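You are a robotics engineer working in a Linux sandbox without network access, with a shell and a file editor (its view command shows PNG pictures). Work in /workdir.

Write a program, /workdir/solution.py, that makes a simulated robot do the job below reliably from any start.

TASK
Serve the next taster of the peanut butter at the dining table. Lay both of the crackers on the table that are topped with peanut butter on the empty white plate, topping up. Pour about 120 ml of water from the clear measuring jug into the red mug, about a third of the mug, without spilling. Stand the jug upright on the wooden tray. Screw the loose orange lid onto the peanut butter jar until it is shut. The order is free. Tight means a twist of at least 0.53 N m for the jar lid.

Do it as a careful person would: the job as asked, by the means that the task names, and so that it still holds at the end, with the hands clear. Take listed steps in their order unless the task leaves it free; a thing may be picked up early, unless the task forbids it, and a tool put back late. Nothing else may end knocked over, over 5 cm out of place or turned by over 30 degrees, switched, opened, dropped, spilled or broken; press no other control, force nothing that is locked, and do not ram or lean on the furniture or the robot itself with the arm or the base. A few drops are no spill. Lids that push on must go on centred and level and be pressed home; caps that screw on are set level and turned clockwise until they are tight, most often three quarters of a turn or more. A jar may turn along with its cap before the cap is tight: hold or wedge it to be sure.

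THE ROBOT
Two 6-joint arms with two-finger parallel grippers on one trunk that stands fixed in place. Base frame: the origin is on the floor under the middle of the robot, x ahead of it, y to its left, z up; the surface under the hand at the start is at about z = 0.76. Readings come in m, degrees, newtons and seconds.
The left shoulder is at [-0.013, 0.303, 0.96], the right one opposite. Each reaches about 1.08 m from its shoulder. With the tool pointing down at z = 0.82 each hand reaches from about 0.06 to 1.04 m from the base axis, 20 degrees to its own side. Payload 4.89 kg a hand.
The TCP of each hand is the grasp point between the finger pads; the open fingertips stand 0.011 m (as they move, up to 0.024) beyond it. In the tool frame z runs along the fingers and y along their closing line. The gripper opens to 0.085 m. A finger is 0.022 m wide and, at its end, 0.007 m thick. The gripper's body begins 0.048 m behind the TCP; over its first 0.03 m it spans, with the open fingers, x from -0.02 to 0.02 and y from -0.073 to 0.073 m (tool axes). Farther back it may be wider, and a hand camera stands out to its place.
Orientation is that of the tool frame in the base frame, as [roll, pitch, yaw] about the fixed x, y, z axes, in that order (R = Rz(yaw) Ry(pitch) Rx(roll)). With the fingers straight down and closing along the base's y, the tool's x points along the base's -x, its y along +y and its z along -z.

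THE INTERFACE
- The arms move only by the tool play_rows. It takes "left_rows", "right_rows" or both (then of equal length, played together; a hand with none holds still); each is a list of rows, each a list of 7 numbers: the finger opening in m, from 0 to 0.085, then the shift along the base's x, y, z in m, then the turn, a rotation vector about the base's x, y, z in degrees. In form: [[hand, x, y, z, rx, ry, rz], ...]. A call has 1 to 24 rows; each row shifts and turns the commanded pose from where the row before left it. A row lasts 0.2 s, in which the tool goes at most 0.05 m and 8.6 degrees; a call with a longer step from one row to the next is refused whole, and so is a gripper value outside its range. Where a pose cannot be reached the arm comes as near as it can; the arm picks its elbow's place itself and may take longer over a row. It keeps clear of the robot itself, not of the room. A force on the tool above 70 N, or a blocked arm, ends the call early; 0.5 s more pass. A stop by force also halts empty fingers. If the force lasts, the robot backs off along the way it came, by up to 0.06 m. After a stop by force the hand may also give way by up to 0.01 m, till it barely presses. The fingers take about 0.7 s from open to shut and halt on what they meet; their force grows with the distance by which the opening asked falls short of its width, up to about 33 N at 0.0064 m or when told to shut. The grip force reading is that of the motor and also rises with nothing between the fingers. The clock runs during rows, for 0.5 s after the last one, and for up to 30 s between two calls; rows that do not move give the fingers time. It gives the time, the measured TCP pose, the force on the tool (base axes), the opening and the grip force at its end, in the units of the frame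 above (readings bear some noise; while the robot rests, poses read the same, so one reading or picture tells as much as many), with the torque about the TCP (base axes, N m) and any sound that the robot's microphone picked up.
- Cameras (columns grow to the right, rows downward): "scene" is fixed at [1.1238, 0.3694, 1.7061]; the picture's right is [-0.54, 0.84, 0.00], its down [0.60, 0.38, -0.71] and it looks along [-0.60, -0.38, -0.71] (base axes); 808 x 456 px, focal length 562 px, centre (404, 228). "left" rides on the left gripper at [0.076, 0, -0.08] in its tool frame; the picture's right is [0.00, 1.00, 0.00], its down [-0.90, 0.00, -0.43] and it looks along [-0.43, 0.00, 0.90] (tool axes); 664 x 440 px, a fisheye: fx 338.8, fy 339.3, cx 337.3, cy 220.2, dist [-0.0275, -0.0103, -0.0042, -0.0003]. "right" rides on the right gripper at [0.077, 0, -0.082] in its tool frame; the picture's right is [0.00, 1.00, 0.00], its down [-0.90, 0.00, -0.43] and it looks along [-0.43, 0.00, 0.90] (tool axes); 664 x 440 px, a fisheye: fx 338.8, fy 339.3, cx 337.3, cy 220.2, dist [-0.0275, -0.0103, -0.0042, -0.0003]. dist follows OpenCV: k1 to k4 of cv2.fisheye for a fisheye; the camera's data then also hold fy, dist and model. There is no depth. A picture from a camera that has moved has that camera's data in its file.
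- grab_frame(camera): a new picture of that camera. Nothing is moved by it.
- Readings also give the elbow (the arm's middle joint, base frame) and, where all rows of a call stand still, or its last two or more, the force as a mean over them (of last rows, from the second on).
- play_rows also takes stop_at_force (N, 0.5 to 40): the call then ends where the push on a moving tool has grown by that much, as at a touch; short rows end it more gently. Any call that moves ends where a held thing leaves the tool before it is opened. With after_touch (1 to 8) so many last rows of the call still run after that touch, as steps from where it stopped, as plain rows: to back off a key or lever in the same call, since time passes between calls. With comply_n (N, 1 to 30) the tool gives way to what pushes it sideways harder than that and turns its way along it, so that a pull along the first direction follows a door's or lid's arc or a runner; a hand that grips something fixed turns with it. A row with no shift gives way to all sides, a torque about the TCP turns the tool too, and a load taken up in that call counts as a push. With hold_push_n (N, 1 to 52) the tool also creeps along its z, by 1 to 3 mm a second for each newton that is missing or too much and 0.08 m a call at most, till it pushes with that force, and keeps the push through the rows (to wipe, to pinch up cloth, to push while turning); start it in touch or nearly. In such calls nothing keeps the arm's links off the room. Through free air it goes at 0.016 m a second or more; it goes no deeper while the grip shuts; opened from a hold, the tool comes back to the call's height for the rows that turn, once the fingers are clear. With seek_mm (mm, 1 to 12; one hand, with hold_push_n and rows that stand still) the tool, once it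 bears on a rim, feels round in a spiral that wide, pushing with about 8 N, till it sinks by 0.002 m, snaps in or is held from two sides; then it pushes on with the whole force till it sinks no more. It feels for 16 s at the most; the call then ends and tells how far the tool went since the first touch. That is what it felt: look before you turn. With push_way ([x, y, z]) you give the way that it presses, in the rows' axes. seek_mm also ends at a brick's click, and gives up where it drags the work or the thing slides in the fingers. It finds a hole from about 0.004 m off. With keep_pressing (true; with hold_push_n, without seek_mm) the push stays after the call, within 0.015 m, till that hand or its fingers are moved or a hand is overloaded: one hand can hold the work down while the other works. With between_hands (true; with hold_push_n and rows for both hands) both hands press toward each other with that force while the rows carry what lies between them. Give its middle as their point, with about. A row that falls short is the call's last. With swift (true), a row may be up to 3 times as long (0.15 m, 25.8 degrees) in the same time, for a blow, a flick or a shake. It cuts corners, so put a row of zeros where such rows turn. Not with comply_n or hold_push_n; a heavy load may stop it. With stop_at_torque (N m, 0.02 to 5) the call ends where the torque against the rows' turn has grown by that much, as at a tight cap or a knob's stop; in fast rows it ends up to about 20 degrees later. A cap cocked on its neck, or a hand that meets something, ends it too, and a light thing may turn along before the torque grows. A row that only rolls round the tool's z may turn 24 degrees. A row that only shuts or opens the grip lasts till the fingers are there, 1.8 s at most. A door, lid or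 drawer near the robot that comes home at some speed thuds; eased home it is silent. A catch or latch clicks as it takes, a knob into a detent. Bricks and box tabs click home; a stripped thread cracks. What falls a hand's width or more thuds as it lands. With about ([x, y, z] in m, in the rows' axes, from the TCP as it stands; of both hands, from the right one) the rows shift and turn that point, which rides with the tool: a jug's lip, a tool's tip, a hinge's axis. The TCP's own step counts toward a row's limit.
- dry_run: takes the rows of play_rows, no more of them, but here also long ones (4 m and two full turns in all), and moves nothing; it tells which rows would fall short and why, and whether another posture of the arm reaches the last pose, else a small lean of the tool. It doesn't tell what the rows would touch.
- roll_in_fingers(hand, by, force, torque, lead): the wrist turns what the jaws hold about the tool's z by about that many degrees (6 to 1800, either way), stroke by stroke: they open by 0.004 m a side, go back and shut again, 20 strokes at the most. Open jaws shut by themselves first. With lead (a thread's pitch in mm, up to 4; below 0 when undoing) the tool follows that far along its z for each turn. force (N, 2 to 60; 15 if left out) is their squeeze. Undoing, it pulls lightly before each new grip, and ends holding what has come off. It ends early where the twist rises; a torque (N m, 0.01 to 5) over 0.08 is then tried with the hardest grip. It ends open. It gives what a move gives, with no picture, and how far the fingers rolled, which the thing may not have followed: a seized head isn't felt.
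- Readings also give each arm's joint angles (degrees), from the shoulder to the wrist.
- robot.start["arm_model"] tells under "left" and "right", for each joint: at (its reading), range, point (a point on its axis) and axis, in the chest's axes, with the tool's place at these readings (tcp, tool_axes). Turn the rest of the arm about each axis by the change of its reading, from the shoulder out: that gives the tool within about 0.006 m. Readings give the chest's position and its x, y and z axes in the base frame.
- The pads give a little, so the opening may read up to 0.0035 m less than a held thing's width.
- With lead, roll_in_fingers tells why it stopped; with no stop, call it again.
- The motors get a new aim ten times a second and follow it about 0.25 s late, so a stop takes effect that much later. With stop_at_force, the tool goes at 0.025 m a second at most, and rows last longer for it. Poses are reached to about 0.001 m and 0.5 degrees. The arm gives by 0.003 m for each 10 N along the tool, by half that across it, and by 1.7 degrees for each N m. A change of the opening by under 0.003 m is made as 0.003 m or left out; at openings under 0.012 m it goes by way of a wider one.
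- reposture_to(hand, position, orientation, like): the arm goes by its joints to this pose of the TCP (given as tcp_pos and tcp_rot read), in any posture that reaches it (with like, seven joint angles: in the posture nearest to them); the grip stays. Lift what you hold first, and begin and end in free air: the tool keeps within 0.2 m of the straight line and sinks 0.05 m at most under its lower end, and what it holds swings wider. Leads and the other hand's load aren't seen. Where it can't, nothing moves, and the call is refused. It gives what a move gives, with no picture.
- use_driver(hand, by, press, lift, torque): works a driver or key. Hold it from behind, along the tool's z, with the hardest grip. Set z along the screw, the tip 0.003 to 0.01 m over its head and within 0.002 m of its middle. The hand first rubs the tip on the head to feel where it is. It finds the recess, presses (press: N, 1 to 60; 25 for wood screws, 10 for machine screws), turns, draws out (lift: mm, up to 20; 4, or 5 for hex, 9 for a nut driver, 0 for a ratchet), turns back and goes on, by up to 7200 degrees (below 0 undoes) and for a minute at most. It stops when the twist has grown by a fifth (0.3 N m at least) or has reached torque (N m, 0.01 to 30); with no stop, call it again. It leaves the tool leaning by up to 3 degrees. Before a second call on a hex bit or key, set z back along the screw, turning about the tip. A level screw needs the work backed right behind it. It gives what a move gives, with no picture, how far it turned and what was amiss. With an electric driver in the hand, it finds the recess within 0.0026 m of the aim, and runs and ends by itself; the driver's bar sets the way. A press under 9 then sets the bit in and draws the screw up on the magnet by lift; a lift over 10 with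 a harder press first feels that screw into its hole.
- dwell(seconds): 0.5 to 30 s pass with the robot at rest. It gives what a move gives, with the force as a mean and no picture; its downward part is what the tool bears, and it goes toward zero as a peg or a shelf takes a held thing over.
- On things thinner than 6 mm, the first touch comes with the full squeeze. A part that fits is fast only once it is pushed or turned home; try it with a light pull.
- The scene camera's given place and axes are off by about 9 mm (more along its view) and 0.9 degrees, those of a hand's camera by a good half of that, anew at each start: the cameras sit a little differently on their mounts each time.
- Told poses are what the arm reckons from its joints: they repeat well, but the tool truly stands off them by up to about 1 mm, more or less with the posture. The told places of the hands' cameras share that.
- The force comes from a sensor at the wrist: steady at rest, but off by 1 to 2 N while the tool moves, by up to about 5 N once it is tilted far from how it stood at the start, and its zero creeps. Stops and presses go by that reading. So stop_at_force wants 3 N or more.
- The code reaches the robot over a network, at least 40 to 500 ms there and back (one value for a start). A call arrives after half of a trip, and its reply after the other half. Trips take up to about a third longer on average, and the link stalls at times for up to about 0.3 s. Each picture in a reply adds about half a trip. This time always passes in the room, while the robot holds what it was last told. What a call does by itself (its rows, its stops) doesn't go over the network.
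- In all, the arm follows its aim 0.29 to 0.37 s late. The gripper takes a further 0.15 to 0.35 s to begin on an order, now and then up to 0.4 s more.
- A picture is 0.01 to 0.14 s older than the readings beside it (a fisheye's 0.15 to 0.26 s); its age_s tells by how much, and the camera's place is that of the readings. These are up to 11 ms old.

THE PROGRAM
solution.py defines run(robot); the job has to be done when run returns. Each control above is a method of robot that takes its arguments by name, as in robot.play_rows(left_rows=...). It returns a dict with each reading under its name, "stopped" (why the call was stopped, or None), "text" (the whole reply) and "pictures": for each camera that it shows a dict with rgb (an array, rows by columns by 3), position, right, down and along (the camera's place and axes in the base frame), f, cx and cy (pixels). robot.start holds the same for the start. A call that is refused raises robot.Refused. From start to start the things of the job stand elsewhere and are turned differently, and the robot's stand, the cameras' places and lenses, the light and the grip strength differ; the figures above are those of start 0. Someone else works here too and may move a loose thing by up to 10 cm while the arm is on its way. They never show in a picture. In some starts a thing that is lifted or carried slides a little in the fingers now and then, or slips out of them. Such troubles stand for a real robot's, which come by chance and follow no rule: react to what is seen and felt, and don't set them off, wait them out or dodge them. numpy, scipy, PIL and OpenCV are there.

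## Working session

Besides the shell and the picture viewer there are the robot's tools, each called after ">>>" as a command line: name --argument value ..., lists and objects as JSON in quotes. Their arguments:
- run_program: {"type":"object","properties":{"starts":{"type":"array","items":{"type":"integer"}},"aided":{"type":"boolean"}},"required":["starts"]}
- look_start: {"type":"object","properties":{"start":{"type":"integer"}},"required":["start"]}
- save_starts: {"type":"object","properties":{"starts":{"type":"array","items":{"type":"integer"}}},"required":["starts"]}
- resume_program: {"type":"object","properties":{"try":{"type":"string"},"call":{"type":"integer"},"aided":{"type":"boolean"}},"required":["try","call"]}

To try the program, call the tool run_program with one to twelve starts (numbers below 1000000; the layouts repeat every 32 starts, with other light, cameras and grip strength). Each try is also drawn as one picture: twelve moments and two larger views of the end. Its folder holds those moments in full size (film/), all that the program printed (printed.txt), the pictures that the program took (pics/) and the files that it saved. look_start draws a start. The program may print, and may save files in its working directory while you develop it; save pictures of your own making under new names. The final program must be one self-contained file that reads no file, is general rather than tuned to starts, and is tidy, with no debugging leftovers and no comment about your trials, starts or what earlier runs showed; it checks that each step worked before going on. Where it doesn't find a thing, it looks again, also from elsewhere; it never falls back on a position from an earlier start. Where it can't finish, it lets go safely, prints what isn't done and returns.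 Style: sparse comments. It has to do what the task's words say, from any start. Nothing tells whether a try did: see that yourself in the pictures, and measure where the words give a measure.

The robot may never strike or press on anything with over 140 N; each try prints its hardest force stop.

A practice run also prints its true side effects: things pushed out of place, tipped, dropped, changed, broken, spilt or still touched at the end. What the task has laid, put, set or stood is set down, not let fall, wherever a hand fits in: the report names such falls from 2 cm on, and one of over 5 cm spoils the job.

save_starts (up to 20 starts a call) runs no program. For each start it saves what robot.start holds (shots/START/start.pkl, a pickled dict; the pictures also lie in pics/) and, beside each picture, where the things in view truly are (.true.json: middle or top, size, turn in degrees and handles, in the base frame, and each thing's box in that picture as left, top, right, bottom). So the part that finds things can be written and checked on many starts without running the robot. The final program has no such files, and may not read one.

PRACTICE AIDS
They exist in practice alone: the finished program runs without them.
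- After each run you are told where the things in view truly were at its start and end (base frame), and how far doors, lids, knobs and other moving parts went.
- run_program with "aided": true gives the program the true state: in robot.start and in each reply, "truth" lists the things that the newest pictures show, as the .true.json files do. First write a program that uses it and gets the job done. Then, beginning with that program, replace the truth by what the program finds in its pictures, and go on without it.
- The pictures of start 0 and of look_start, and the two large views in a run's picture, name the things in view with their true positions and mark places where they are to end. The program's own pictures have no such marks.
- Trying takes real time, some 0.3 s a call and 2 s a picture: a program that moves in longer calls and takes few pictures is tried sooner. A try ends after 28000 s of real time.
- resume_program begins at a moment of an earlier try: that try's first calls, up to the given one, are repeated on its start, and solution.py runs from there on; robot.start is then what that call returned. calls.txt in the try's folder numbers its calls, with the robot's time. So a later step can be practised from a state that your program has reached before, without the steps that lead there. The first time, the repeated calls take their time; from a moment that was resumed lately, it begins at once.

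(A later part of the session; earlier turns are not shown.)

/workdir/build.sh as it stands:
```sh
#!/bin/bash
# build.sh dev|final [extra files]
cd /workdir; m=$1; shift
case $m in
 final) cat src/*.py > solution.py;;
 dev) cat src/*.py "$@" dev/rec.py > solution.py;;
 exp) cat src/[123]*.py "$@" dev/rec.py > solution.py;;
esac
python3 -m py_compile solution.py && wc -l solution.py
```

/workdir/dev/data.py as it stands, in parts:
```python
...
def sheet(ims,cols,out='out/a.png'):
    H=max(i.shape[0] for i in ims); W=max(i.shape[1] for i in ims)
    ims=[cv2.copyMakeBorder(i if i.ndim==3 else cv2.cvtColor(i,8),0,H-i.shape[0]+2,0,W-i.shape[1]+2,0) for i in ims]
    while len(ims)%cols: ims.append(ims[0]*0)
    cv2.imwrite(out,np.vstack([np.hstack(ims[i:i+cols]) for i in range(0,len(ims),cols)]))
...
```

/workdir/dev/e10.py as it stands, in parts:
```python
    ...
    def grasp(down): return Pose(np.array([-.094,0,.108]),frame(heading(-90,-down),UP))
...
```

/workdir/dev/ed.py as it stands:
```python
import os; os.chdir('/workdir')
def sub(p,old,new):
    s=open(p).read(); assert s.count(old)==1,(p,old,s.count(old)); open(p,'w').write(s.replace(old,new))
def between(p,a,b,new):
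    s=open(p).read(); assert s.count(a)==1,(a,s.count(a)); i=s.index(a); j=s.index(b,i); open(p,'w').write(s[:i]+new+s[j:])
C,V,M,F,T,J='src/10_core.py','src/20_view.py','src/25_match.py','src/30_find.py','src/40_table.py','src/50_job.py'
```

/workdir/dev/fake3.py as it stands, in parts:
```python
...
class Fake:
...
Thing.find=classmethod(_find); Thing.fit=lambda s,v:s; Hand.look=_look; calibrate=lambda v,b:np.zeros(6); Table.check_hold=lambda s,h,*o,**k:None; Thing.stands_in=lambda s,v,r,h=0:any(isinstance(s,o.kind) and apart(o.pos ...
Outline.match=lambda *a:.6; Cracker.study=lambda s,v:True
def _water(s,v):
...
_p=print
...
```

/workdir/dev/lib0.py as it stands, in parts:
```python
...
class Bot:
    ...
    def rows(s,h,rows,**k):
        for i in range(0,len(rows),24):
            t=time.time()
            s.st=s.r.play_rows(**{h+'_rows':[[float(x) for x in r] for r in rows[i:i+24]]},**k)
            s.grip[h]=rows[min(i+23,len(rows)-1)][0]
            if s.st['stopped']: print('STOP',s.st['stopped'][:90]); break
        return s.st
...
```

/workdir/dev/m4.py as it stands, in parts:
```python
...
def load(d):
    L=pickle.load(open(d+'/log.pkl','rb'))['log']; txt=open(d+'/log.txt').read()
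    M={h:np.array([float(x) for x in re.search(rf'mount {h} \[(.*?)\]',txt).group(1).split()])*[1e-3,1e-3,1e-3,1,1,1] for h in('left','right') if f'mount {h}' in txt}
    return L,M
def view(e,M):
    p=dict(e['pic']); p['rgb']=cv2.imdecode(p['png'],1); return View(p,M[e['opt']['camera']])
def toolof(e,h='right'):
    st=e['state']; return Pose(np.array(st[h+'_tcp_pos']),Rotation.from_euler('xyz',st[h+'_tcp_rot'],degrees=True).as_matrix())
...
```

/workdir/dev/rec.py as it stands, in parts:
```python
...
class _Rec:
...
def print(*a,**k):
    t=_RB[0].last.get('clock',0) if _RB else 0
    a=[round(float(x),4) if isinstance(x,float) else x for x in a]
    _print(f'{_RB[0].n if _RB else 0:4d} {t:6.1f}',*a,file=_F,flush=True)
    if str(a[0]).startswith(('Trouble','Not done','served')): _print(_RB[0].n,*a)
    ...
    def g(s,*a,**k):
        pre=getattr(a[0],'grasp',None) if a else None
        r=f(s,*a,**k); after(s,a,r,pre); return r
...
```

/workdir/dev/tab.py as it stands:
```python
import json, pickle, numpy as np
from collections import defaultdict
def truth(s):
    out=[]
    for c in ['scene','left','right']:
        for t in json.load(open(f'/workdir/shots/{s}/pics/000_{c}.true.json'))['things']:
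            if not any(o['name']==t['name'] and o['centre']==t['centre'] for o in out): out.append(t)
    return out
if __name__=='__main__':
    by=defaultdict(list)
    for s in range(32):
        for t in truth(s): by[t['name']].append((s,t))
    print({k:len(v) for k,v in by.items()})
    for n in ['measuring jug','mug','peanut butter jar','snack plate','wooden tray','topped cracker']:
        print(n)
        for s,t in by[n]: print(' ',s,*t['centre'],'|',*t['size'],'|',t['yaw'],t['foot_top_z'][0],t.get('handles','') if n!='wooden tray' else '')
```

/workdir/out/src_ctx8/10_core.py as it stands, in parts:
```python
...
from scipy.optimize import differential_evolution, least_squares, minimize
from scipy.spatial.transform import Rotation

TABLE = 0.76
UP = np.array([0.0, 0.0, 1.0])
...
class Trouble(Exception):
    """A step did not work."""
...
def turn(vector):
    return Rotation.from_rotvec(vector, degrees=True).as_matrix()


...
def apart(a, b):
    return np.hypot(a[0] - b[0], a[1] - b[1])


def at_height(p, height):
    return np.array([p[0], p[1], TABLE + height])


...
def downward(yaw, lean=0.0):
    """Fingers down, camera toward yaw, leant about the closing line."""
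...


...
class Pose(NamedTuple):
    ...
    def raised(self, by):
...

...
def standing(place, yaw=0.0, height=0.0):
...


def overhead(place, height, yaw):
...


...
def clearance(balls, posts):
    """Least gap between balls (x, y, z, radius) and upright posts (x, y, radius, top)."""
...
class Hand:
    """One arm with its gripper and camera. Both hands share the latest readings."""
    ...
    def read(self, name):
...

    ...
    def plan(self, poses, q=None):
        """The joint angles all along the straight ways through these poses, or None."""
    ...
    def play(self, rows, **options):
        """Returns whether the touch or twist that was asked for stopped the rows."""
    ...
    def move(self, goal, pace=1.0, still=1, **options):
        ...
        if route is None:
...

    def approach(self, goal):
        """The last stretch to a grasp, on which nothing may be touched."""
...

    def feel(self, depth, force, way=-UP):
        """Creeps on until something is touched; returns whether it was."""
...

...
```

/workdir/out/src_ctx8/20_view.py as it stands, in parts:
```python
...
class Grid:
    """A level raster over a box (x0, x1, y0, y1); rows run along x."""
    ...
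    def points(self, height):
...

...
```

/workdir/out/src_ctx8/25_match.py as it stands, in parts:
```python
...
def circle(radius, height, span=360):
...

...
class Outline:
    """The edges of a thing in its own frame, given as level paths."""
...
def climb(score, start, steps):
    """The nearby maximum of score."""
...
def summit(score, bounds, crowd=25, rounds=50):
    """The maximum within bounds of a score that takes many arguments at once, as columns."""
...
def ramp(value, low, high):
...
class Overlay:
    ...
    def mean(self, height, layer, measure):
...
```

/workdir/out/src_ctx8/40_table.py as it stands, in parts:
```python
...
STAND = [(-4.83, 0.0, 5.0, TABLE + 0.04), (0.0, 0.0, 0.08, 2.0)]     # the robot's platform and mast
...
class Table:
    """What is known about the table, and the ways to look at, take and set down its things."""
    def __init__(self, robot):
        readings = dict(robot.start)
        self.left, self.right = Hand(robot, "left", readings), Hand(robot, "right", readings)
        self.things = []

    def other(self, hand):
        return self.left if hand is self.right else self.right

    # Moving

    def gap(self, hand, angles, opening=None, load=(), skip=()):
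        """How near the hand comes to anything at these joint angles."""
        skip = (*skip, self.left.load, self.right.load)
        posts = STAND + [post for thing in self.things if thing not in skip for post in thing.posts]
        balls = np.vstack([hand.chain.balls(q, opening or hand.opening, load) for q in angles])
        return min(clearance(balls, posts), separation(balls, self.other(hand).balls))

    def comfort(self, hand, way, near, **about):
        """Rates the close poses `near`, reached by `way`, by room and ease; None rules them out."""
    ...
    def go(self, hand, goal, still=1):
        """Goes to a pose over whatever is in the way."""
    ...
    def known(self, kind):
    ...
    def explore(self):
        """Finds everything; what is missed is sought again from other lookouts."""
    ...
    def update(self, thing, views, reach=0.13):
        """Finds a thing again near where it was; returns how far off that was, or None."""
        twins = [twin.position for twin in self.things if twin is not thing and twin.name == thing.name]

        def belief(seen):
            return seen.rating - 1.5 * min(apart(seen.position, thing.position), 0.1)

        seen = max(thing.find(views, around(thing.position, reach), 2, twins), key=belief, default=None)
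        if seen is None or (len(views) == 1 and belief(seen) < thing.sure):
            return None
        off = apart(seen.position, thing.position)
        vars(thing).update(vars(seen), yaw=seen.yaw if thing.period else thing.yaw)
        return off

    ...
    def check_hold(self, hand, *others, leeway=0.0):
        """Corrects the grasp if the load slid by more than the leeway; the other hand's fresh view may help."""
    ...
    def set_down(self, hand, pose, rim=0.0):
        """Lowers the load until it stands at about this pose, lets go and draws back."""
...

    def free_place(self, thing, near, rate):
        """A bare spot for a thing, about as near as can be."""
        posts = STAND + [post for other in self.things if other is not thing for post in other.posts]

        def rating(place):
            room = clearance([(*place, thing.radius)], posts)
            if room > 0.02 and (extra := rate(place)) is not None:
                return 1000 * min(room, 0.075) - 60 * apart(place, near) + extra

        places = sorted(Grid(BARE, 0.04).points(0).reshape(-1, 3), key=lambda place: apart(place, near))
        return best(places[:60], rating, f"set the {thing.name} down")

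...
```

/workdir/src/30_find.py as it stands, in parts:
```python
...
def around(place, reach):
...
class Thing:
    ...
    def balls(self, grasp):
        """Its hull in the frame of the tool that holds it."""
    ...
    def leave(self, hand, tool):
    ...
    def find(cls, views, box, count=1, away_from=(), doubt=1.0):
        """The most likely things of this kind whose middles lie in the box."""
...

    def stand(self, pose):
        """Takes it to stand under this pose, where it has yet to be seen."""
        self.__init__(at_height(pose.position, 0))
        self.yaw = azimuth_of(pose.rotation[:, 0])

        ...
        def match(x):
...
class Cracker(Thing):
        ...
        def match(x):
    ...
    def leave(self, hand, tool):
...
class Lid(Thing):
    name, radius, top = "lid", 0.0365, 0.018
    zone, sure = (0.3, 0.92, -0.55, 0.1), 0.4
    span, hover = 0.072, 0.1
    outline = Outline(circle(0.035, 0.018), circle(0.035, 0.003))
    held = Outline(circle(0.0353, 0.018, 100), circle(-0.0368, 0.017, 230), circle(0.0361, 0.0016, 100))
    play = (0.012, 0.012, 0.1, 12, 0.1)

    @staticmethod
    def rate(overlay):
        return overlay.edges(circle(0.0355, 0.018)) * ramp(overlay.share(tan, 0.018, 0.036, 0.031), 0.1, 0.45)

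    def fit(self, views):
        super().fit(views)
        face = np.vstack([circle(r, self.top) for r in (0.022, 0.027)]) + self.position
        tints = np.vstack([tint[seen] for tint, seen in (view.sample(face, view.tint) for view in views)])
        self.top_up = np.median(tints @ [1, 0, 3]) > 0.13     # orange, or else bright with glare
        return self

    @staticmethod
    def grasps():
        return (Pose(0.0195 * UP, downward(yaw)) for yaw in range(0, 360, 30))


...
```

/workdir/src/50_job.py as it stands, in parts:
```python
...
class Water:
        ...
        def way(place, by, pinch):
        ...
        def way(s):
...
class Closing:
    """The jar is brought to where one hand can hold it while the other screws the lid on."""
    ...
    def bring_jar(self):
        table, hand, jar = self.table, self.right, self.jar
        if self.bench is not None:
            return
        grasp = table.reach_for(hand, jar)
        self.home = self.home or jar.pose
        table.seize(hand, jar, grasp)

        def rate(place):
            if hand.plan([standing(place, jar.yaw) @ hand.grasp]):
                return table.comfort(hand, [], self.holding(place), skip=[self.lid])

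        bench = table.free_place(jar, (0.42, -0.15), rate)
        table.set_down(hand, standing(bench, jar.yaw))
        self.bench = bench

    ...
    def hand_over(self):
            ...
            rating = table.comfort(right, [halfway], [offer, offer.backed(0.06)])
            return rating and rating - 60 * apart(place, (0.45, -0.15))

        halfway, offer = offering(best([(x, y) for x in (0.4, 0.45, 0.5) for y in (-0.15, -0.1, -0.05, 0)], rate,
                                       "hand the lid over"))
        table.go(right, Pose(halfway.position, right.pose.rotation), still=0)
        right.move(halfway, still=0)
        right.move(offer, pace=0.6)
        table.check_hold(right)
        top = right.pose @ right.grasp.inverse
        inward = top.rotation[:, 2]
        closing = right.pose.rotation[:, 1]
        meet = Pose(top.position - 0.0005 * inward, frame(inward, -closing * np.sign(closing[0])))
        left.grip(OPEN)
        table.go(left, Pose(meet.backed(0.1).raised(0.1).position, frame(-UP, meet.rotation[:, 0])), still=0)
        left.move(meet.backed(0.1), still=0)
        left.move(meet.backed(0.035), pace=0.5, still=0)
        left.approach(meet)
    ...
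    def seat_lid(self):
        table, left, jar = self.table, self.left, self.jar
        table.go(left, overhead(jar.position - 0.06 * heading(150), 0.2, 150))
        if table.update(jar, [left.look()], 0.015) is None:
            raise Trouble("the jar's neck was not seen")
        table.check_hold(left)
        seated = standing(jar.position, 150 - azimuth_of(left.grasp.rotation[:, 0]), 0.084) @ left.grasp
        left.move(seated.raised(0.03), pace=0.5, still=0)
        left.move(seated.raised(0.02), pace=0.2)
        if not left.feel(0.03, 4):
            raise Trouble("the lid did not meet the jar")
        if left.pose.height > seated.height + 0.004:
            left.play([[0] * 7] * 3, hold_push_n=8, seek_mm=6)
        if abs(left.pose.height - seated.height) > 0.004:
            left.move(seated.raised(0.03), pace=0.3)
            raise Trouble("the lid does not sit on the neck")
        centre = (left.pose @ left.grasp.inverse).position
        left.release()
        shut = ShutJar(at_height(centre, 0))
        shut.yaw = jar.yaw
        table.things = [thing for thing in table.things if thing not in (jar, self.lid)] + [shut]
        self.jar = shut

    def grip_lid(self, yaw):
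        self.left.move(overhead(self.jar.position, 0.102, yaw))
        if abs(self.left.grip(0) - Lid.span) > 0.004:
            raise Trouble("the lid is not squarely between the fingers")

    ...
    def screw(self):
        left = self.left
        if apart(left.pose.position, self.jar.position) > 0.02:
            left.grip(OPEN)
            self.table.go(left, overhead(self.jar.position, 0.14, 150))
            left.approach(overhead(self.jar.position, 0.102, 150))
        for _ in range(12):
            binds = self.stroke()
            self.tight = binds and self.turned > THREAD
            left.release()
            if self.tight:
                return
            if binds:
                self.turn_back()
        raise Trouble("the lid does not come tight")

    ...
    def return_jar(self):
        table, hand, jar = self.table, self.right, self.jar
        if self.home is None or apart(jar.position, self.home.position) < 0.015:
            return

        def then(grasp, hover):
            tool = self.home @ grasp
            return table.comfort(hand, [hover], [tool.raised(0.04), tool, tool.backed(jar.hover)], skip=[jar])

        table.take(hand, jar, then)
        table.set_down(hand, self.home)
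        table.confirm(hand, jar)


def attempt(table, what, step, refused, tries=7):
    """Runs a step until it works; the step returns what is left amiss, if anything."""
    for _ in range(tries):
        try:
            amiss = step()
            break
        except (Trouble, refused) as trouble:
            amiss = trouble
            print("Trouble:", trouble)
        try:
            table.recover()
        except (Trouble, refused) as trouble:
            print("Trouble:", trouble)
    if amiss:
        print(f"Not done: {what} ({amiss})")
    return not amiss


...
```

View /workdir/out/a.png

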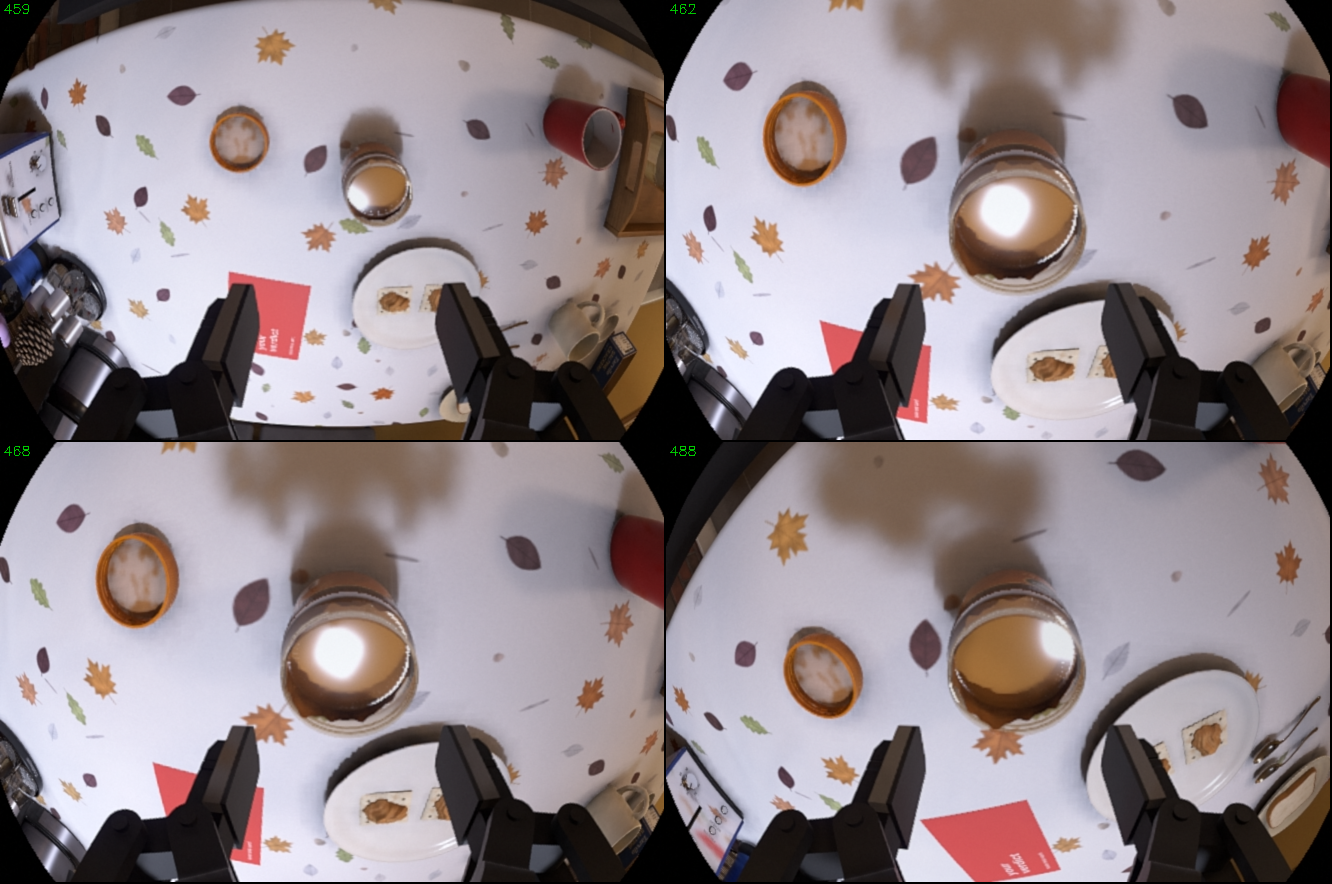

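```bash
cd /workdir && cat > dev/l4.py <<'EOF'
exec(open('/workdir/dev/m4.py').read().split("if __name__")[0])
exec(open('/workdir/src/40_table.py').read())
class H: pass
D=[]
for d in sorted(glob.glob('runs/02[3-9]_start*'))+sorted(glob.glob('runs/03*_start*')):
    try: L,M=load(d)
    except Exception as e: continue
    k=0
    for e in L:
        if 'pic' not in e or 'check_hold' not in e['stack'] or not({'hand_over','seat_lid'}&set(e['stack'])) or not e['truth']: continue
        side=e['opt']['camera']; t=[t for t in e['truth'] if t['name']=='jar lid'][0]; tool=toolof(e,side); k+=1
        if k<4: D.append((d[5:8]+'_'+d.split('start')[-1],side,view(e,M),tool,(np.array(t['centre'])-tool.position)@tool.rotation,t))
def pose(tool,c,x):
    R=turn([0,x[2],0])@downward(0).T; return tool@Pose(c+[x[0]/1e3,0,x[1]/1e3]-R@[0,0,.009],R)
def run(name,top_up):
    for side in('right','left'):
        out=[]
        for d,s,v,tool,c,t in D:
            if s!=side: continue
            h=H(); h.load=Lid(np.zeros(3)); h.load.top_up=side=='left'; h.pose=tool; h.grasp=Pose((.0195 if side=='right' else .0185)*UP,downward(0)); h.look=lambda steady:v
            Table.check_hold(None,h); g=h.grasp.inverse; P=tool@g; tl=np.degrees(np.arccos(P.rotation[2,2]))
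            e=((g.position+g.rotation@[0,0,.009]-c)*1e3)[[0,2]]
            # best rival that is at least 5 mm off
            rng=np.random.default_rng(0); X=rng.uniform(-1,1,(6000,3))*[12,12,12]; X=X[np.hypot(X[:,0],X[:,1])>5]
            O=h.load.held; sc=lambda x:O.match([v.soft],*pose(tool,c,x))-.02*np.linalg.norm(x/12)
            R=turn(X[:,2:]*[0,1,0])@downward(0).T; p=c+np.stack([X[:,0],0*X[:,0],X[:,1]],1)/1e3-R@[0,0,.009]
            S=O.match([v.soft],tool.position+p@tool.rotation.T,tool.rotation@R)-.02*np.linalg.norm(X/12,axis=1)
            out.append(f"{d}:{e[0]:.0f},{e[1]:.0f},{(tl if side=='left' else 180-tl)-t['tilt']:.0f}° {O.match([v.soft],*P):.2f}/{S.max():.2f}")
        print(name,side,' | '.join(out))
if 'fit' in sys.argv:
  for side in('right','left'):
    Rs=[x for x in D if x[1]==side]
    X=[climb(lambda x:Lid.held.match([v.soft],*pose(tool,c,x)),np.zeros(3),np.ones(3)*.5) for (_,_,v,tool,c,t) in Rs]
    print(side,len(Rs),np.array(X).mean(0),np.array(X).std(0))
    for nm,sg,span,z in(('near z18',1,100,.018),('far z18',-1,200,.018),('far z3',-1,160,.003),('near z2',1,100,.0016)):
        rs=np.arange(.026,.0405,.0005); print(nm,' '.join(f'{int(100*np.mean([Outline(circle(sg*r,z,span)).match([v],*pose(tool,c,x)) for (_,_,v,tool,c,t),x in zip(Rs,X)])):3d}' for r in rs))
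    print('        ',' '.join(f'{r*1e4:3.0f}' for r in rs))
else: run('',0)
EOF
python3 dev/l4.py fit; python3 dev/l4.py
```

```text
right 18 [ 0.3677 -0.0658  0.3877] [0.8707 0.9339 0.8115]
near z18  15  17  21  24  26  29  32  36  40  40  38  34  36  56  76  83  82  82  89  94  90  73  48  37  26  15   8   6   2   3
far z18  48  46  45  44  44  42  41  39  36  32  28  24  24  32  45  60  73  79  80  77  74  71  65  57  47  37  26  16   6   0
far z3  22  24  27  31  36  43  50  56  62  66  70  73  75  76  78  80  83  86  87  85  81  75  67  58  51  47  46  46  49  51
near z2  72  76  77  75  71  68  64  56  44  33  21  10   2  -3  -6  -7  -4   7  31  60  71  63  43  22  15  13  12   9   7   7
         260 265 270 275 280 285 290 295 300 305 310 315 320 325 330 335 340 345 350 355 360 365 370 375 380 385 390 395 400 405
left 15 [0.1005 0.129  0.7532] [0.3798 1.1029 2.0863]
near z18   3   2   1   0   0  -1   0  -1   0   3  11  23  38  52  61  65  65  68  77  80  77  63  39  20  16  19  18  17  16  16
far z18   2   3   4   4   4   5   5   5   6   9  10  11  14  18  26  39  54  66  73  75  75  72  67  57  42  23   8   1   0   0
far z3  -6  -6  -5  -4  -4  -6  -7  -6  -6  -7  -7  -7  -7  -8  -8  -6  -4  -3  -2  -3  -2  -1   0   0   1   2   4   5   6   7
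near z2  57  55  54  53  53  51  47  37  26  15   8   4   3   6  11  16  20  22  37  64  80  78  62  27  -1 -10 -11 -10 -10  -8
         260 265 270 275 280 285 290 295 300 305 310 315 320 325 330 335 340 345 350 355 360 365 370 375 380 385 390 395 400 405
 right 023_0:0,0,-0° 0.38/0.35 | 023_1:0,0,-1° 0.40/0.36 | 023_10:0,-0,-1° 0.38/0.35 | 023_5:1,-0,-1° 0.39/0.36 | 026_13:0,-0,-0° 0.39/0.35 | 026_14:-1,1,1° 0.36/0.33 | 026_19:-1,0,-1° 0.37/0.32 | 026_2:1,-0,0° 0.35/0.31 | 026_3:-1,2,-0° 0.38/0.36 | 026_8:0,-0,-0° 0.37/0.34 | 029_16:-0,-0,0° 0.39/0.35 | 029_17:-3,13,-10° 0.40/0.37 | 029_17:-2,11,-11° 0.40/0.37 | 029_17:-2,12,-11° 0.39/0.35 | 029_18:1,-1,0° 0.38/0.34 | 029_21:0,0,0° 0.35/0.31 | 029_22:1,1,-0° 0.39/0.35 | 029_25:1,-1,-1° 0.38/0.35
 left 023_0:1,-3,3° 0.39/0.35 | 023_1:0,-0,1° 0.37/0.32 | 023_10:1,-1,0° 0.37/0.33 | 023_5:1,2,-1° 0.38/0.32 | 026_13:0,-0,-1° 0.37/0.32 | 026_14:0,1,-1° 0.34/0.29 | 026_19:-0,-1,-0° 0.37/0.32 | 026_2:-0,-1,0° 0.37/0.32 | 026_3:-0,1,3° 0.30/0.29 | 026_8:0,-0,-1° 0.37/0.32 | 029_16:-0,-0,0° 0.37/0.31 | 029_18:0,0,0° 0.38/0.33 | 029_21:0,-0,-0° 0.39/0.34 | 029_22:0,0,-1° 0.37/0.31 | 029_25:1,1,3° 0.25/0.23
```

```bash
cd /workdir && cat > dev/l5.py <<'EOF'
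exec(open('/workdir/dev/l4.py').read().split("def pose")[0])
for side in('right','left'):
    print(side,' | '.join(f"{d}: {c[0]*1e3:.0f},{(c[2]-(.0105 if side=='right' else .0095))*1e3:.0f} {t['tilt']-(70 if side=='right' else 0)}°" for d,s,v,tool,c,t in D if s==side))
ims=[lab(v.rgb[190:440,170:510,::-1].copy(),d) for d,s,v,tool,c,t in D if s=='left']
sheet(ims[-12:],4)
EOF
python3 dev/l5.py; grep -h "lid slipped\|lid slid\|missed the lid\|lid does not\|lid did not" runs/0[12]*/printed.txt runs/0[12]*/log.txt 2>/dev/null | cut -c1-90 | sort | uniq -c | sort -rn | head
```

```text
right 023_0: -0,-1 0° | 023_1: -0,-1 0° | 023_10: -1,-1 0° | 023_5: -1,-0 0° | 026_13: -1,-0 0° | 026_14: 0,-0 0° | 026_19: -1,-1 1° | 026_2: -1,-0 0° | 026_3: 1,-1 0° | 026_8: -1,-1 0° | 029_16: -0,-0 0° | 029_17: 1,-1 0° | 029_17: -2,1 0° | 029_17: -2,-0 0° | 029_18: -1,0 0° | 029_21: -1,-0 0° | 029_22: -1,-1 0° | 029_25: -0,0 -1°
left 023_0: 0,1 0° | 023_1: -1,3 2° | 023_10: -1,5 1° | 023_5: 0,-1 2° | 026_13: 0,1 1° | 026_14: -0,2 2° | 026_19: -0,1 2° | 026_2: 1,1 2° | 026_3: -2,5 1° | 026_8: 1,2 1° | 029_16: 0,0 0° | 029_18: 0,-1 0° | 029_21: -0,2 1° | 029_22: 1,1 1° | 029_25: 0,-1 2°
      1 363 Trouble: the left hand missed the lid
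      1 271 Trouble: the lid does not come tight
      1 266 Trouble: the left hand missed the lid
      1  363  683.7 Trouble: the left hand missed the lid
      1  271  625.2 Trouble: the lid does not come tight
      1  266  473.0 Trouble: the left hand missed the lid
```

View /workdir/out/a.png

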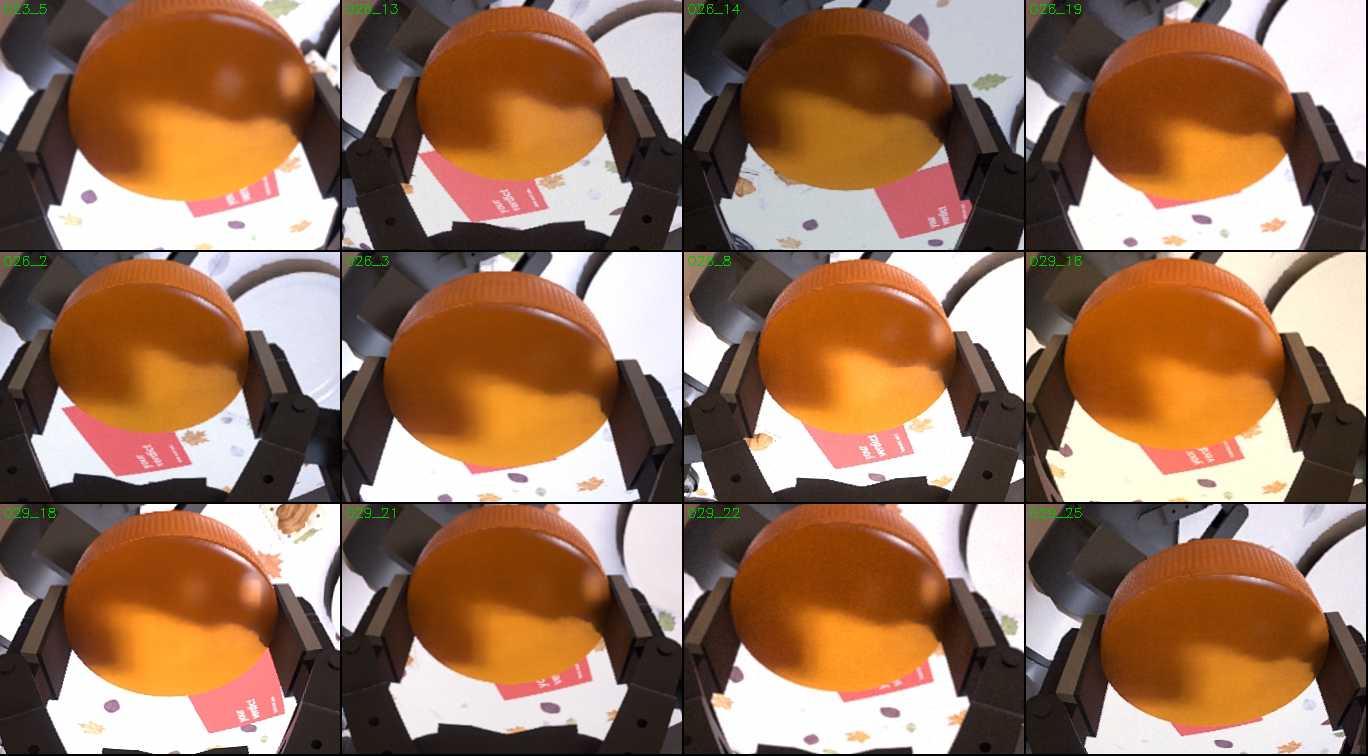

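```bash
cd /workdir && cat > dev/l6.py <<'EOF'
exec(open('/workdir/dev/l4.py').read().split("def run(")[0])
def fit(v,tool,play,polish,prior=.02):
    held=Pose(.0185*UP,downward(0)).inverse
    def slid(x):
        R=turn(x[2:].T); return Pose(np.stack([x[0],0*x[0],x[1]],-1)+R@held.position,R@held.rotation)
    def score(x,views):
        p,r=slid(x); return Lid.held.match(views,tool.position+p@tool.rotation.T,tool.rotation@r)-prior*np.linalg.norm(x.T/play,axis=-1)
    x=summit(lambda x:score(x,[v.soft]+[v]*(polish==2)),np.outer(play,[-1,1]))
    if polish==1: x=climb(lambda x:score(x,[v]),x,np.array(play)/20)
    return slid(x)
for name,play,polish in(('now',(.012,.012,.1,12,.1),0),('polish',(.012,.012,.1,12,.1),1),('both',(.012,.012,.1,12,.1),2),('tilt6',(.012,.012,.1,6,.1),0),('tilt0',(.012,.012,.1,.1,.1),0)):
    E=[]
    for d,s,v,tool,c,t in D:
        if s!='left': continue
        g=fit(v,tool,play,polish); P=tool@g; e=((g.position+g.rotation@[0,0,.009]-c)*1e3)[[0,2]]; E.append([*e,np.degrees(np.arccos(P.rotation[2,2])),t['tilt']])
    E=np.array(E); print(name,'mean',E.mean(0).round(1),'sd',E.std(0).round(1),'max',abs(E).max(0).round(1)); print('   ',E[:,2].round(0),E[:,1].round(0))
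EOF
python3 dev/l6.py
```

```text
now mean [ 0.3 -0.2  1.6  1.2] sd [0.5 1.  1.5 0.7] max [1.4 3.  5.  2. ]
    [3. 3. 1. 1. 0. 1. 2. 2. 4. 0. 0. 0. 1. 0. 5.] [-3. -0. -1.  2. -0.  1. -1. -1.  1. -0. -0.  0. -0.  0.  1.]
polish mean [ 0.3 -0.1  1.6  1.2] sd [0.5 1.1 1.5 0.7] max [1.4 3.  5.3 2. ]
    [3. 3. 1. 1. 0. 1. 2. 2. 4. 0. 0. 0. 1. 0. 5.] [-3. -0. -1.  2. -0.  1. -1. -1.  1. -0. -0.  0. -0.  1.  1.]
both mean [ 0.3 -0.2  1.4  1.2] sd [0.5 1.1 1.2 0.7] max [1.4 3.  3.9 2. ]
    [3. 3. 1. 1. 0. 1. 2. 2. 4. 0. 0. 0. 1. 0. 2.] [-3.  0. -1.  2. -0.  1. -1. -1. -2. -0. -0.  0. -0.  0.  1.]
tilt6 mean [0.1 0.1 1.  1.2] sd [0.4 0.6 1.  0.7] max [0.8 1.5 3.6 2. ]
    [0. 2. 1. 0. 0. 1. 2. 2. 4. 0. 0. 0. 0. 0. 1.] [-0. -0. -1.  2. -0.  1. -0. -0.  1. -0. -0.  0.  0.  0.  0.]
tilt0 mean [-0.1  0.3  0.2  1.2] sd [0.7 1.  0.1 0.7] max [1.4 2.2 0.4 2. ]
    [0. 0. 0. 0. 0. 0. 0. 0. 0. 0. 0. 0. 0. 0. 0.] [-0. -2. -0.  1.  0.  2.  0.  1.  2. -0. -0.  0.  0.  0.  1.]
```

```bash
cd /workdir && cat > /tmp/e3.py <<'EOF'
exec(open('/workdir/dev/ed.py').read())
sub(F,"play = (0.012, 0.012, 0.1, 12, 0.1)","play = (0.012, 0.012, 0.1, 6, 0.1)")
sub(J,'''        table.check_hold(right)
''','')
sub(J,'''        self.left.move(overhead(self.jar.position, 0.102, yaw))
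''','''        for _ in range(2):      # the arm gives way when it lets go, so the first move may miss
            self.left.move(overhead(self.jar.position, 0.1, yaw))
''')
sub(J,'''left.approach(overhead(self.jar.position, 0.102, 150))''','''left.approach(overhead(self.jar.position, 0.1, 150))''')
sub(J,'''        if left.pose.height > seated.height + 0.004:
            left.play([[0] * 7] * 3, hold_push_n=8, seek_mm=6)
        if abs(left.pose.height - seated.height) > 0.004:
''','''        if left.pose.height > seated.height + 0.005:
            left.feel(0.015, 5)
        if left.pose.height > seated.height + 0.005:
            left.play([[0] * 7] * 3, hold_push_n=8, seek_mm=6)
        if abs(left.pose.height - seated.height) > 0.005:
''')
sub(J,"def attempt(table, what, step, refused, tries=7):","def attempt(table, what, step, refused, tries=12):")
EOF
python3 /tmp/e3.py; cat > dev/p2.py <<'EOF'
# what do loads pass over?
import sys; ARGS=sys.argv[1:]; sys.argv=['x']
exec(open('/workdir/dev/fake3.py').read().split("for n in [int")[0])
_sw=Hand.sweep; OUT={}
def sweep(s,way,steps,*a,**k):
    if s.load and 'go' in [f.name for f in traceback.extract_stack()]:
        th=s.load; P=[(way(u)@s.grasp.inverse).position for u in np.linspace(0,1,60)]; ds=apart(P[0],P[-1])/60
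        for p in P:
            for o in F.O:
                if o.by or isinstance(th,o.kind) or o.kind is Cruet or (o.kind is Lid and isinstance(th,ShutJar)) or (o.kind,type(th)) in((Tray,Jug),(Plate,Cracker)): continue
                if apart(p,o.pose.position)<th.radius+{Mug:.045,Tray:.13}.get(o.kind,o.kind.radius)-.005 and not isinstance(th,Lid): OUT[type(th).__name__+'/'+o.kind.__name__]=OUT.get(type(th).__name__+'/'+o.kind.__name__,0)+ds
    return _sw(s,way,steps,*a,**k)
Hand.sweep=sweep
for n in map(int,ARGS):
    F=Fake(n); OUT.clear(); t=time.time(); run(F); _p(n,' '.join(f'{k} {v*100:.0f}' for k,v in OUT.items()),f'[{time.time()-t:.0f}s]',end='; ')
EOF
(python3 dev/p2.py $(seq 0 15) > out/p1a.txt 2>&1 &  python3 dev/p2.py $(seq 16 31) > out/p1b.txt 2>&1; wait); cat out/p1a.txt out/p1b.txt
```

```text
0 Jar/Lid 12 Jar/Cracker 10 [13s]; 1 Jug/Mug 16 Jar/Lid 9 Jar/Plate 15 ShutJar/Plate 15 [11s]; 2 Jar/Cracker 23 [12s]; 3 Jug/Mug 20 Jar/Cracker 9 [11s]; 4 Jug/Mug 16 Jar/Cracker 9 [13s]; 5 Jar/Lid 12 [11s]; 6 Jar/Cracker 10 [10s]; 7 Jug/Mug 16 Jar/Lid 13 Jar/Cracker 13 [10s]; 8 Jug/Mug 5 Jar/Plate 22 ShutJar/Plate 22 ShutJar/Cracker 11 [11s]; 9 Jar/Lid 14 [12s]; 10 Jar/Cracker 12 [12s]; 11 Jug/Cracker 18 Jug/Plate 12 Jar/Lid 13 Jar/Cracker 14 [10s]; 12 Jug/Plate 15 Jar/Lid 13 [15s]; 13 Jug/Plate 6 Jar/Cracker 11 [11s]; 14 Jug/Mug 19 [11s]; 15 Jug/Plate 18 Jar/Lid 12 Jar/Cracker 11 [11s]; 16 Jug/Plate 20 Jar/Lid 14 Jar/Cracker 12 [11s]; 17  [12s]; 18  [10s]; 19 Jug/Mug 15 Jar/Lid 13 [10s]; 20 Jar/Lid 4 [10s]; 21 Jar/Lid 11 [10s]; 22 Jar/Lid 12 [10s]; 23 Jug/Plate 7 Jar/Cracker 25 [10s]; 24 Jug/Mug 20 Jar/Plate 25 ShutJar/Plate 25 ShutJar/Cracker 13 [12s]; 25 Jug/Mug 20 Jar/Lid 13 [13s]; 26 Jar/Cracker 7 [11s]; 27 Jar/Cracker 7 [10s]; 28 Jug/Mug 20 Jar/Cracker 10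 [10s]; 29 Jug/Mug 19 Jar/Cracker 21 [10s]; 30 Jug/Plate 11 Jar/Cracker 12 [10s]; 31 Jar/Lid 13 Jar/Cracker 14 [11s]; 
```

```bash
cd /workdir && cat > /tmp/e4.py <<'EOF'
exec(open('/workdir/dev/ed.py').read())
sub(C,"from scipy.spatial.transform","from scipy.sparse.csgraph import dijkstra\nfrom scipy.spatial.transform")
sub(F,'''    def stand(self, pose):
''','''    def again(self, views):
        """Finds it at its old place by the outline alone, since glare can wash out its colours."""
        seen = type(self)(self.position).fit(views)
        seen.rating = self.outline.match(views, *seen.pose) - 0.2
        return [seen] if seen.rating > self.sure and apart(seen.position, self.position) < 0.01 else []

    def stand(self, pose):
''')
sub(T,'''        seen = max(thing.find(views, around(thing.position, reach), 2, twins), key=belief, default=None)
''','''        found = thing.find(views, around(thing.position, reach), 2, twins) + thing.again(views)
        seen = max(found, key=belief, default=None)
''')
sub(T,'''    # Moving

''','''    def posts(self, skip):
        return STAND + [post for thing in self.things if thing not in skip for post in thing.posts]

    def room(self, thing, place):
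        """The gap that a thing would leave round itself at a place."""
        return clearance([(*at_height(place, 0), thing.radius)], self.posts([thing]))

    # Moving

''')
sub(T,'''        skip = (*skip, self.left.load, self.right.load)
        posts = STAND + [post for thing in self.things if thing not in skip for post in thing.posts]
''','''        posts = self.posts([*skip, self.left.load, self.right.load])
''')
sub(T,'''        posts = STAND + [post for other in self.things if other is not thing for post in other.posts]

        def rating(place):
            room = clearance([(*place, thing.radius)], posts)
''','''        def rating(place):
            room = self.room(thing, place)
''')
sub(T,'''    def free_place(self, thing, near, rate):
''','''    def bypass(self, thing, goal):
        """The bends and end of a short way on which a thing passes over as little as can be."""
        (plate,), (cruet,) = self.known(Plate), self.known(Cruet)
        grid = Grid((0.32, 0.9, cruet.position[1] + 0.16, plate.position[1]), 0.04)
        stops = np.vstack([thing.position, goal, grid.points(0).reshape(-1, 3)])[:, :2]
        x, y = np.linspace(stops[:, None], stops, 20).T
        risk = 0.0
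        for *place, radius, top in self.posts([thing]):
            risk = np.maximum(risk, (top - TABLE) * ramp(apart((x, y), place) - radius - thing.radius, 0.02, 0.005))
        cost = np.linalg.norm(stops[:, None] - stops, axis=-1) * (1 + 500 * risk.mean(-1)) + 0.04
        after, way = dijkstra(cost, indices=1, return_predecessors=True)[1], [0]
        while way[-1] != 1:
            way.append(after[way[-1]])
        return stops[way[1:]]

    def haul(self, hand, pose):
        """Takes a heavy load to a pose round the other things, and lets go if it slides down on the way."""
        thing = hand.load
        for place in self.bypass(thing, pose.position):
            goal = (Pose(at_height(place, 0), pose.rotation) @ hand.grasp).raised(thing.lift)
            angles = hand.plan([goal])
            if not angles or self.gap(hand, angles, load=thing.balls(hand.grasp.raised(thing.slack))) < 0.002:
                with suppress(OutOfReach):
                    self.go(hand, goal)
                continue
            for _ in range(8):
                if not hand.move(goal, thing.pace, stop_at_force=0.65 * thing.weight):
                    break
                if hand.feel(0.008, thing.touch):
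                    thing.leave(hand, hand.pose)
                    raise Trouble(f"the {thing.name} slid down in the fingers")
        self.set_down(hand, pose)

    def free_place(self, thing, near, rate):
''')
sub(J,"table.set_down(hand, standing(bench, jar.yaw))","table.haul(hand, standing(bench, jar.yaw))")
sub(J,"table.set_down(hand, self.home)","table.haul(hand, self.home)")
sub('dev/fake3.py',"Outline.match=lambda *a:.6;","Thing.again=lambda s,v:[]; Outline.match=lambda *a:.6;")
sub('dev/p2.py',"'go' in [f.name for f in traceback.extract_stack()]","{'go','haul'}&{f.name for f in traceback.extract_stack()}")
sub('dev/p2.py',"    return _sw(","""        if isinstance(th,Jar) and ds>2e-4: k='watched' if 'stop_at_force' in k0 else 'plain'; OUT[k]=OUT.get(k,0)+ds*60
    k=k0
    return _sw(""")
sub('dev/p2.py',"def sweep(s,way,steps,*a,**k):\n","def sweep(s,way,steps,*a,**k):\n    k0=k\n")
EOF
python3 /tmp/e4.py; (python3 dev/p2.py $(seq 0 15) > out/p1a.txt 2>&1 &  python3 dev/p2.py $(seq 16 31) > out/p1b.txt 2>&1; wait); cat out/p1a.txt out/p1b.txt | sed -e 's/Jug\/[A-Za-z]* [0-9]* //g' -e 's/ \[[0-9]*s\]//g'
```

```text
0 watched 127; 1 watched 133; 2 watched 93; 3 watched 95; 4 watched 97; 5 watched 101; 6 watched 77; 7 watched 83; 8 watched 112; 9 watched 111; 10 watched 73; 11 watched 109; 12 watched 82; 13 watched 96; 14 watched 91; 15 watched 121; 16 watched 96; 17 watched 94; 18 watched 89; 19 watched 124; 20 watched 86; 21 watched 92; 22 watched 84; 23 watched 109; 24 watched 122; 25 watched 66 plain 29; 26 watched 69; 27 watched 80; 28 watched 106; 29 watched 103; 30 watched 82; 31 watched 123; 
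```

```bash
cd /workdir && cat > dev/c1.py <<'EOF'


# lid only; once, the fingers are loosened in mid-haul
import traceback as _t2
_pl=Hand.play; _inj=[]
def play(self,rows,**o):
    st=[f.name for f in _t2.extract_stack()]
    haul='haul' in st and 'stop_at_force' in o and 'feel' not in st and 'set_down' not in st
    if haul and not _inj and len(rows)>7 and _TB[0].known(Jug)[0].position[0]<.31:
        _inj.append(1); rows=[list(r) for r in rows]; rows[4][0]=.076; print('served inject')
    r=_pl(self,rows,**o)
    if haul: print('haul leg',len(rows),r,self.pose.position,self.read('force'),self.width)
    return r
Hand.play=play; _TB=[]
def run(robot):
    table = Table(robot); _TB.append(table)
    table.explore(); c=Closing(table)
    attempt(table,'lid',c.do,robot.Refused); attempt(table,'back',c.return_jar,robot.Refused)
EOF
./build.sh dev dev/c1.py
```

```text
2006 solution.py
```

>>> run_program --starts '[17,22]' --aided true

```text
start 17: the program ran to its end; ended at 387 s after 203 calls; force stops 0; side effects: none; picture: runs/030_start17/film.png
truly, at the start (base frame, m): topped cracker middle [0.593, -0.442, 0.762], turned -4.0 degrees; snack plate middle [0.62, -0.03, 0.77], turned -180.0 degrees; topped cracker middle [0.513, -0.339, 0.762], turned -147.0 degrees; measuring jug middle [0.274, -0.085, 0.832], turned 19.0 degrees; mug middle [0.33, 0.179, 0.807], turned 117.0 degrees; wooden tray middle [0.376, 0.484, 0.791], turned 90.0 degrees; peanut butter jar middle [0.703, -0.453, 0.808], turned -162.0 degrees; pine cone middle [0.629, -0.659, 0.943], turned -160.0 degrees; mini pumpkin middle [0.39, -0.678, 0.957], turned -160.0 degrees; pepper shaker cap middle [0.603, -0.632, 0.864], turned -180.0 degrees; teaspoon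 middle [0.705, 0.135, 0.767], turned -85.0 degrees; salt shaker cap middle [0.663, -0.632, 0.864], turned -180.0 degrees; frozen button middle [0.443, -0.624, 0.837], slid to -0.0 (shut 0.0, open 0.002); peanut butter dollop middle [0.594, -0.442, 0.769]; mug middle [0.685, 0.305, 0.807], turned 150.0 degrees; peanut butter dollop middle [0.514, -0.339, 0.768]
truly, at the end (base frame, m): topped cracker middle [0.593, -0.442, 0.762], turned -4.0 degrees; snack plate middle [0.62, -0.03, 0.77], turned -180.0 degrees; topped cracker middle [0.513, -0.339, 0.762], turned -147.0 degrees; measuring jug middle [0.274, -0.085, 0.832], turned 19.0 degrees; mug middle [0.33, 0.179, 0.807], turned 117.0 degrees; wooden tray middle [0.376, 0.484, 0.791], turned 90.0 degrees; peanut butter jar middle [0.698, -0.459, 0.808], turned -170.0 degrees; jar lid middle [0.698, -0.459, 0.85], turned -2.0 degrees; salt shaker cap middle [0.663, -0.632, 0.864], turned -180.0 degrees; peanut butter dollop middle [0.594, -0.442, 0.769]; pepper shaker cap middle [0.603, -0.632, 0.864], turned -180.0 degrees; pine cone middle [0.629, -0.659, 0.943], turned -160.0 degrees; salt shaker middle [0.663, -0.632, 0.826], turned 180.0 degrees; stop button middle [0.847, -0.61, 1.002], slid to -0.0 (shut 0.0, open 0.002); pepper shaker middle [0.603, -0.632, 0.826], turned 180.0 degrees; oil cruet cap middle [0.665, -0.692, 0.864], turned 180.0 degrees
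truly, parts that move: frozen button slides from 0 (shut) to 2 (open) mm: -0 at the start, -0 to -0 on the way, -0 at the end; coffee maker lid turns from 0 (shut) to 100 (open) degrees: -0 at the start, -0 to -0 on the way, -0 at the end; brew button slides from 0 (shut) to 2 (open) mm: -0 at the start, -0 to -0 on the way, -0 at the end; stop button slides from 0 (shut) to 2 (open) mm: -0 at the start, -0 to -0 on the way, -0 at the end; browning dial turns from 0 (shut) to 250 (open) degrees: 100 at the start, 100 to 100 on the way, 100 at the end
50 served inject
54 Trouble: the jar slid down in the fingers
178 served lid turned 269

start 22: the program ran to its end; ended at 407 s after 191 calls; force stops 0; side effects: none; picture: runs/030_start22/film.png
truly, at the start (base frame, m): topped cracker middle [0.603, -0.487, 0.762], turned -73.0 degrees; snack plate middle [0.62, -0.03, 0.77], turned -180.0 degrees; topped cracker middle [0.494, -0.411, 0.762], turned 169.0 degrees; measuring jug middle [0.357, -0.119, 0.832], turned 56.0 degrees; mug middle [0.312, 0.055, 0.807], turned 179.0 degrees; wooden tray middle [0.385, 0.437, 0.791], turned -177.0 degrees; peanut butter jar middle [0.786, -0.335, 0.808], turned 37.0 degrees; peanut butter dollop middle [0.495, -0.412, 0.768]; jar lid middle [0.599, -0.206, 0.77], turned -180.0 degrees; mini pumpkin middle [0.39, -0.678, 0.957], turned -160.0 degrees; peanut butter dollop middle [0.603, -0.488, 0.769]; pine cone middle [0.629, -0.659, 0.943], turned -160.0 degrees; frozen button middle [0.443, -0.624, 0.837], slid to -0.0 (shut 0.0, open 0.002); tasting card middle [0.67, -0.268, 0.76], its own corners [[0.766, -0.221, 0.76], [0.597, -0.19, 0.76], [0.574, -0.314, 0.76], [0.743, -0.345, 0.76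]], 100% lying open; pepper shaker cap middle [0.603, -0.632, 0.864], turned -180.0 degrees
truly, at the end (base frame, m): topped cracker middle [0.603, -0.487, 0.762], turned -73.0 degrees; snack plate middle [0.62, -0.03, 0.77], turned -180.0 degrees; topped cracker middle [0.494, -0.411, 0.762], turned 169.0 degrees; measuring jug middle [0.357, -0.119, 0.832], turned 56.0 degrees; mug middle [0.312, 0.055, 0.807], turned 179.0 degrees; wooden tray middle [0.385, 0.437, 0.791], turned -177.0 degrees; peanut butter jar middle [0.788, -0.334, 0.808], turned 31.0 degrees; jar lid middle [0.788, -0.334, 0.85], turned 89.0 degrees; tasting card middle [0.67, -0.268, 0.76], its own corners [[0.767, -0.222, 0.76], [0.598, -0.19, 0.76], [0.574, -0.314, 0.76], [0.743, -0.345, 0.76]], 100% lying open; peanut butter dollop middle [0.603, -0.488, 0.769]; salt shaker cap middle [0.663, -0.632, 0.864], turned -180.0 degrees; peanut butter dollop middle [0.495, -0.412, 0.768]; salt shaker middle [0.663, -0.632, 0.826], turned 180.0 degrees; coffee carafe middle [0.842, -0.674, 0.885], turned -180.0 degrees; pepper shaker cap middle [0.603, -0.632, 0.864], turned -180.0 degrees; pine cone middle [0.629, -0.659, 0.943], turned -160.0 degrees
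truly, parts that move: frozen button slides from 0 (shut) to 2 (open) mm: -0 at the start, -0 to -0 on the way, -0 at the end; brew button slides from 0 (shut) to 2 (open) mm: -0 at the start, -0 to -0 on the way, -0 at the end; coffee maker lid turns from 0 (shut) to 100 (open) degrees: -0 at the start, -0 to -0 on the way, -0 at the end; strong button slides from 0 (shut) to 2 (open) mm: -0 at the start, -0 to -0 on the way, -0 at the end; browning dial turns from 0 (shut) to 250 (open) degrees: 100 at the start, 100 to 100 on the way, 100 at the end; reheat button slides from 0 (shut) to 2 (open) mm: -0 at the start, -0 to -0 on the way, -0 at the end; cancel button slides from 0 (shut) to 2 (open) mm: -0 at the start, -0 to -0 on the way, -0 at the end
167 served lid turned 271
```

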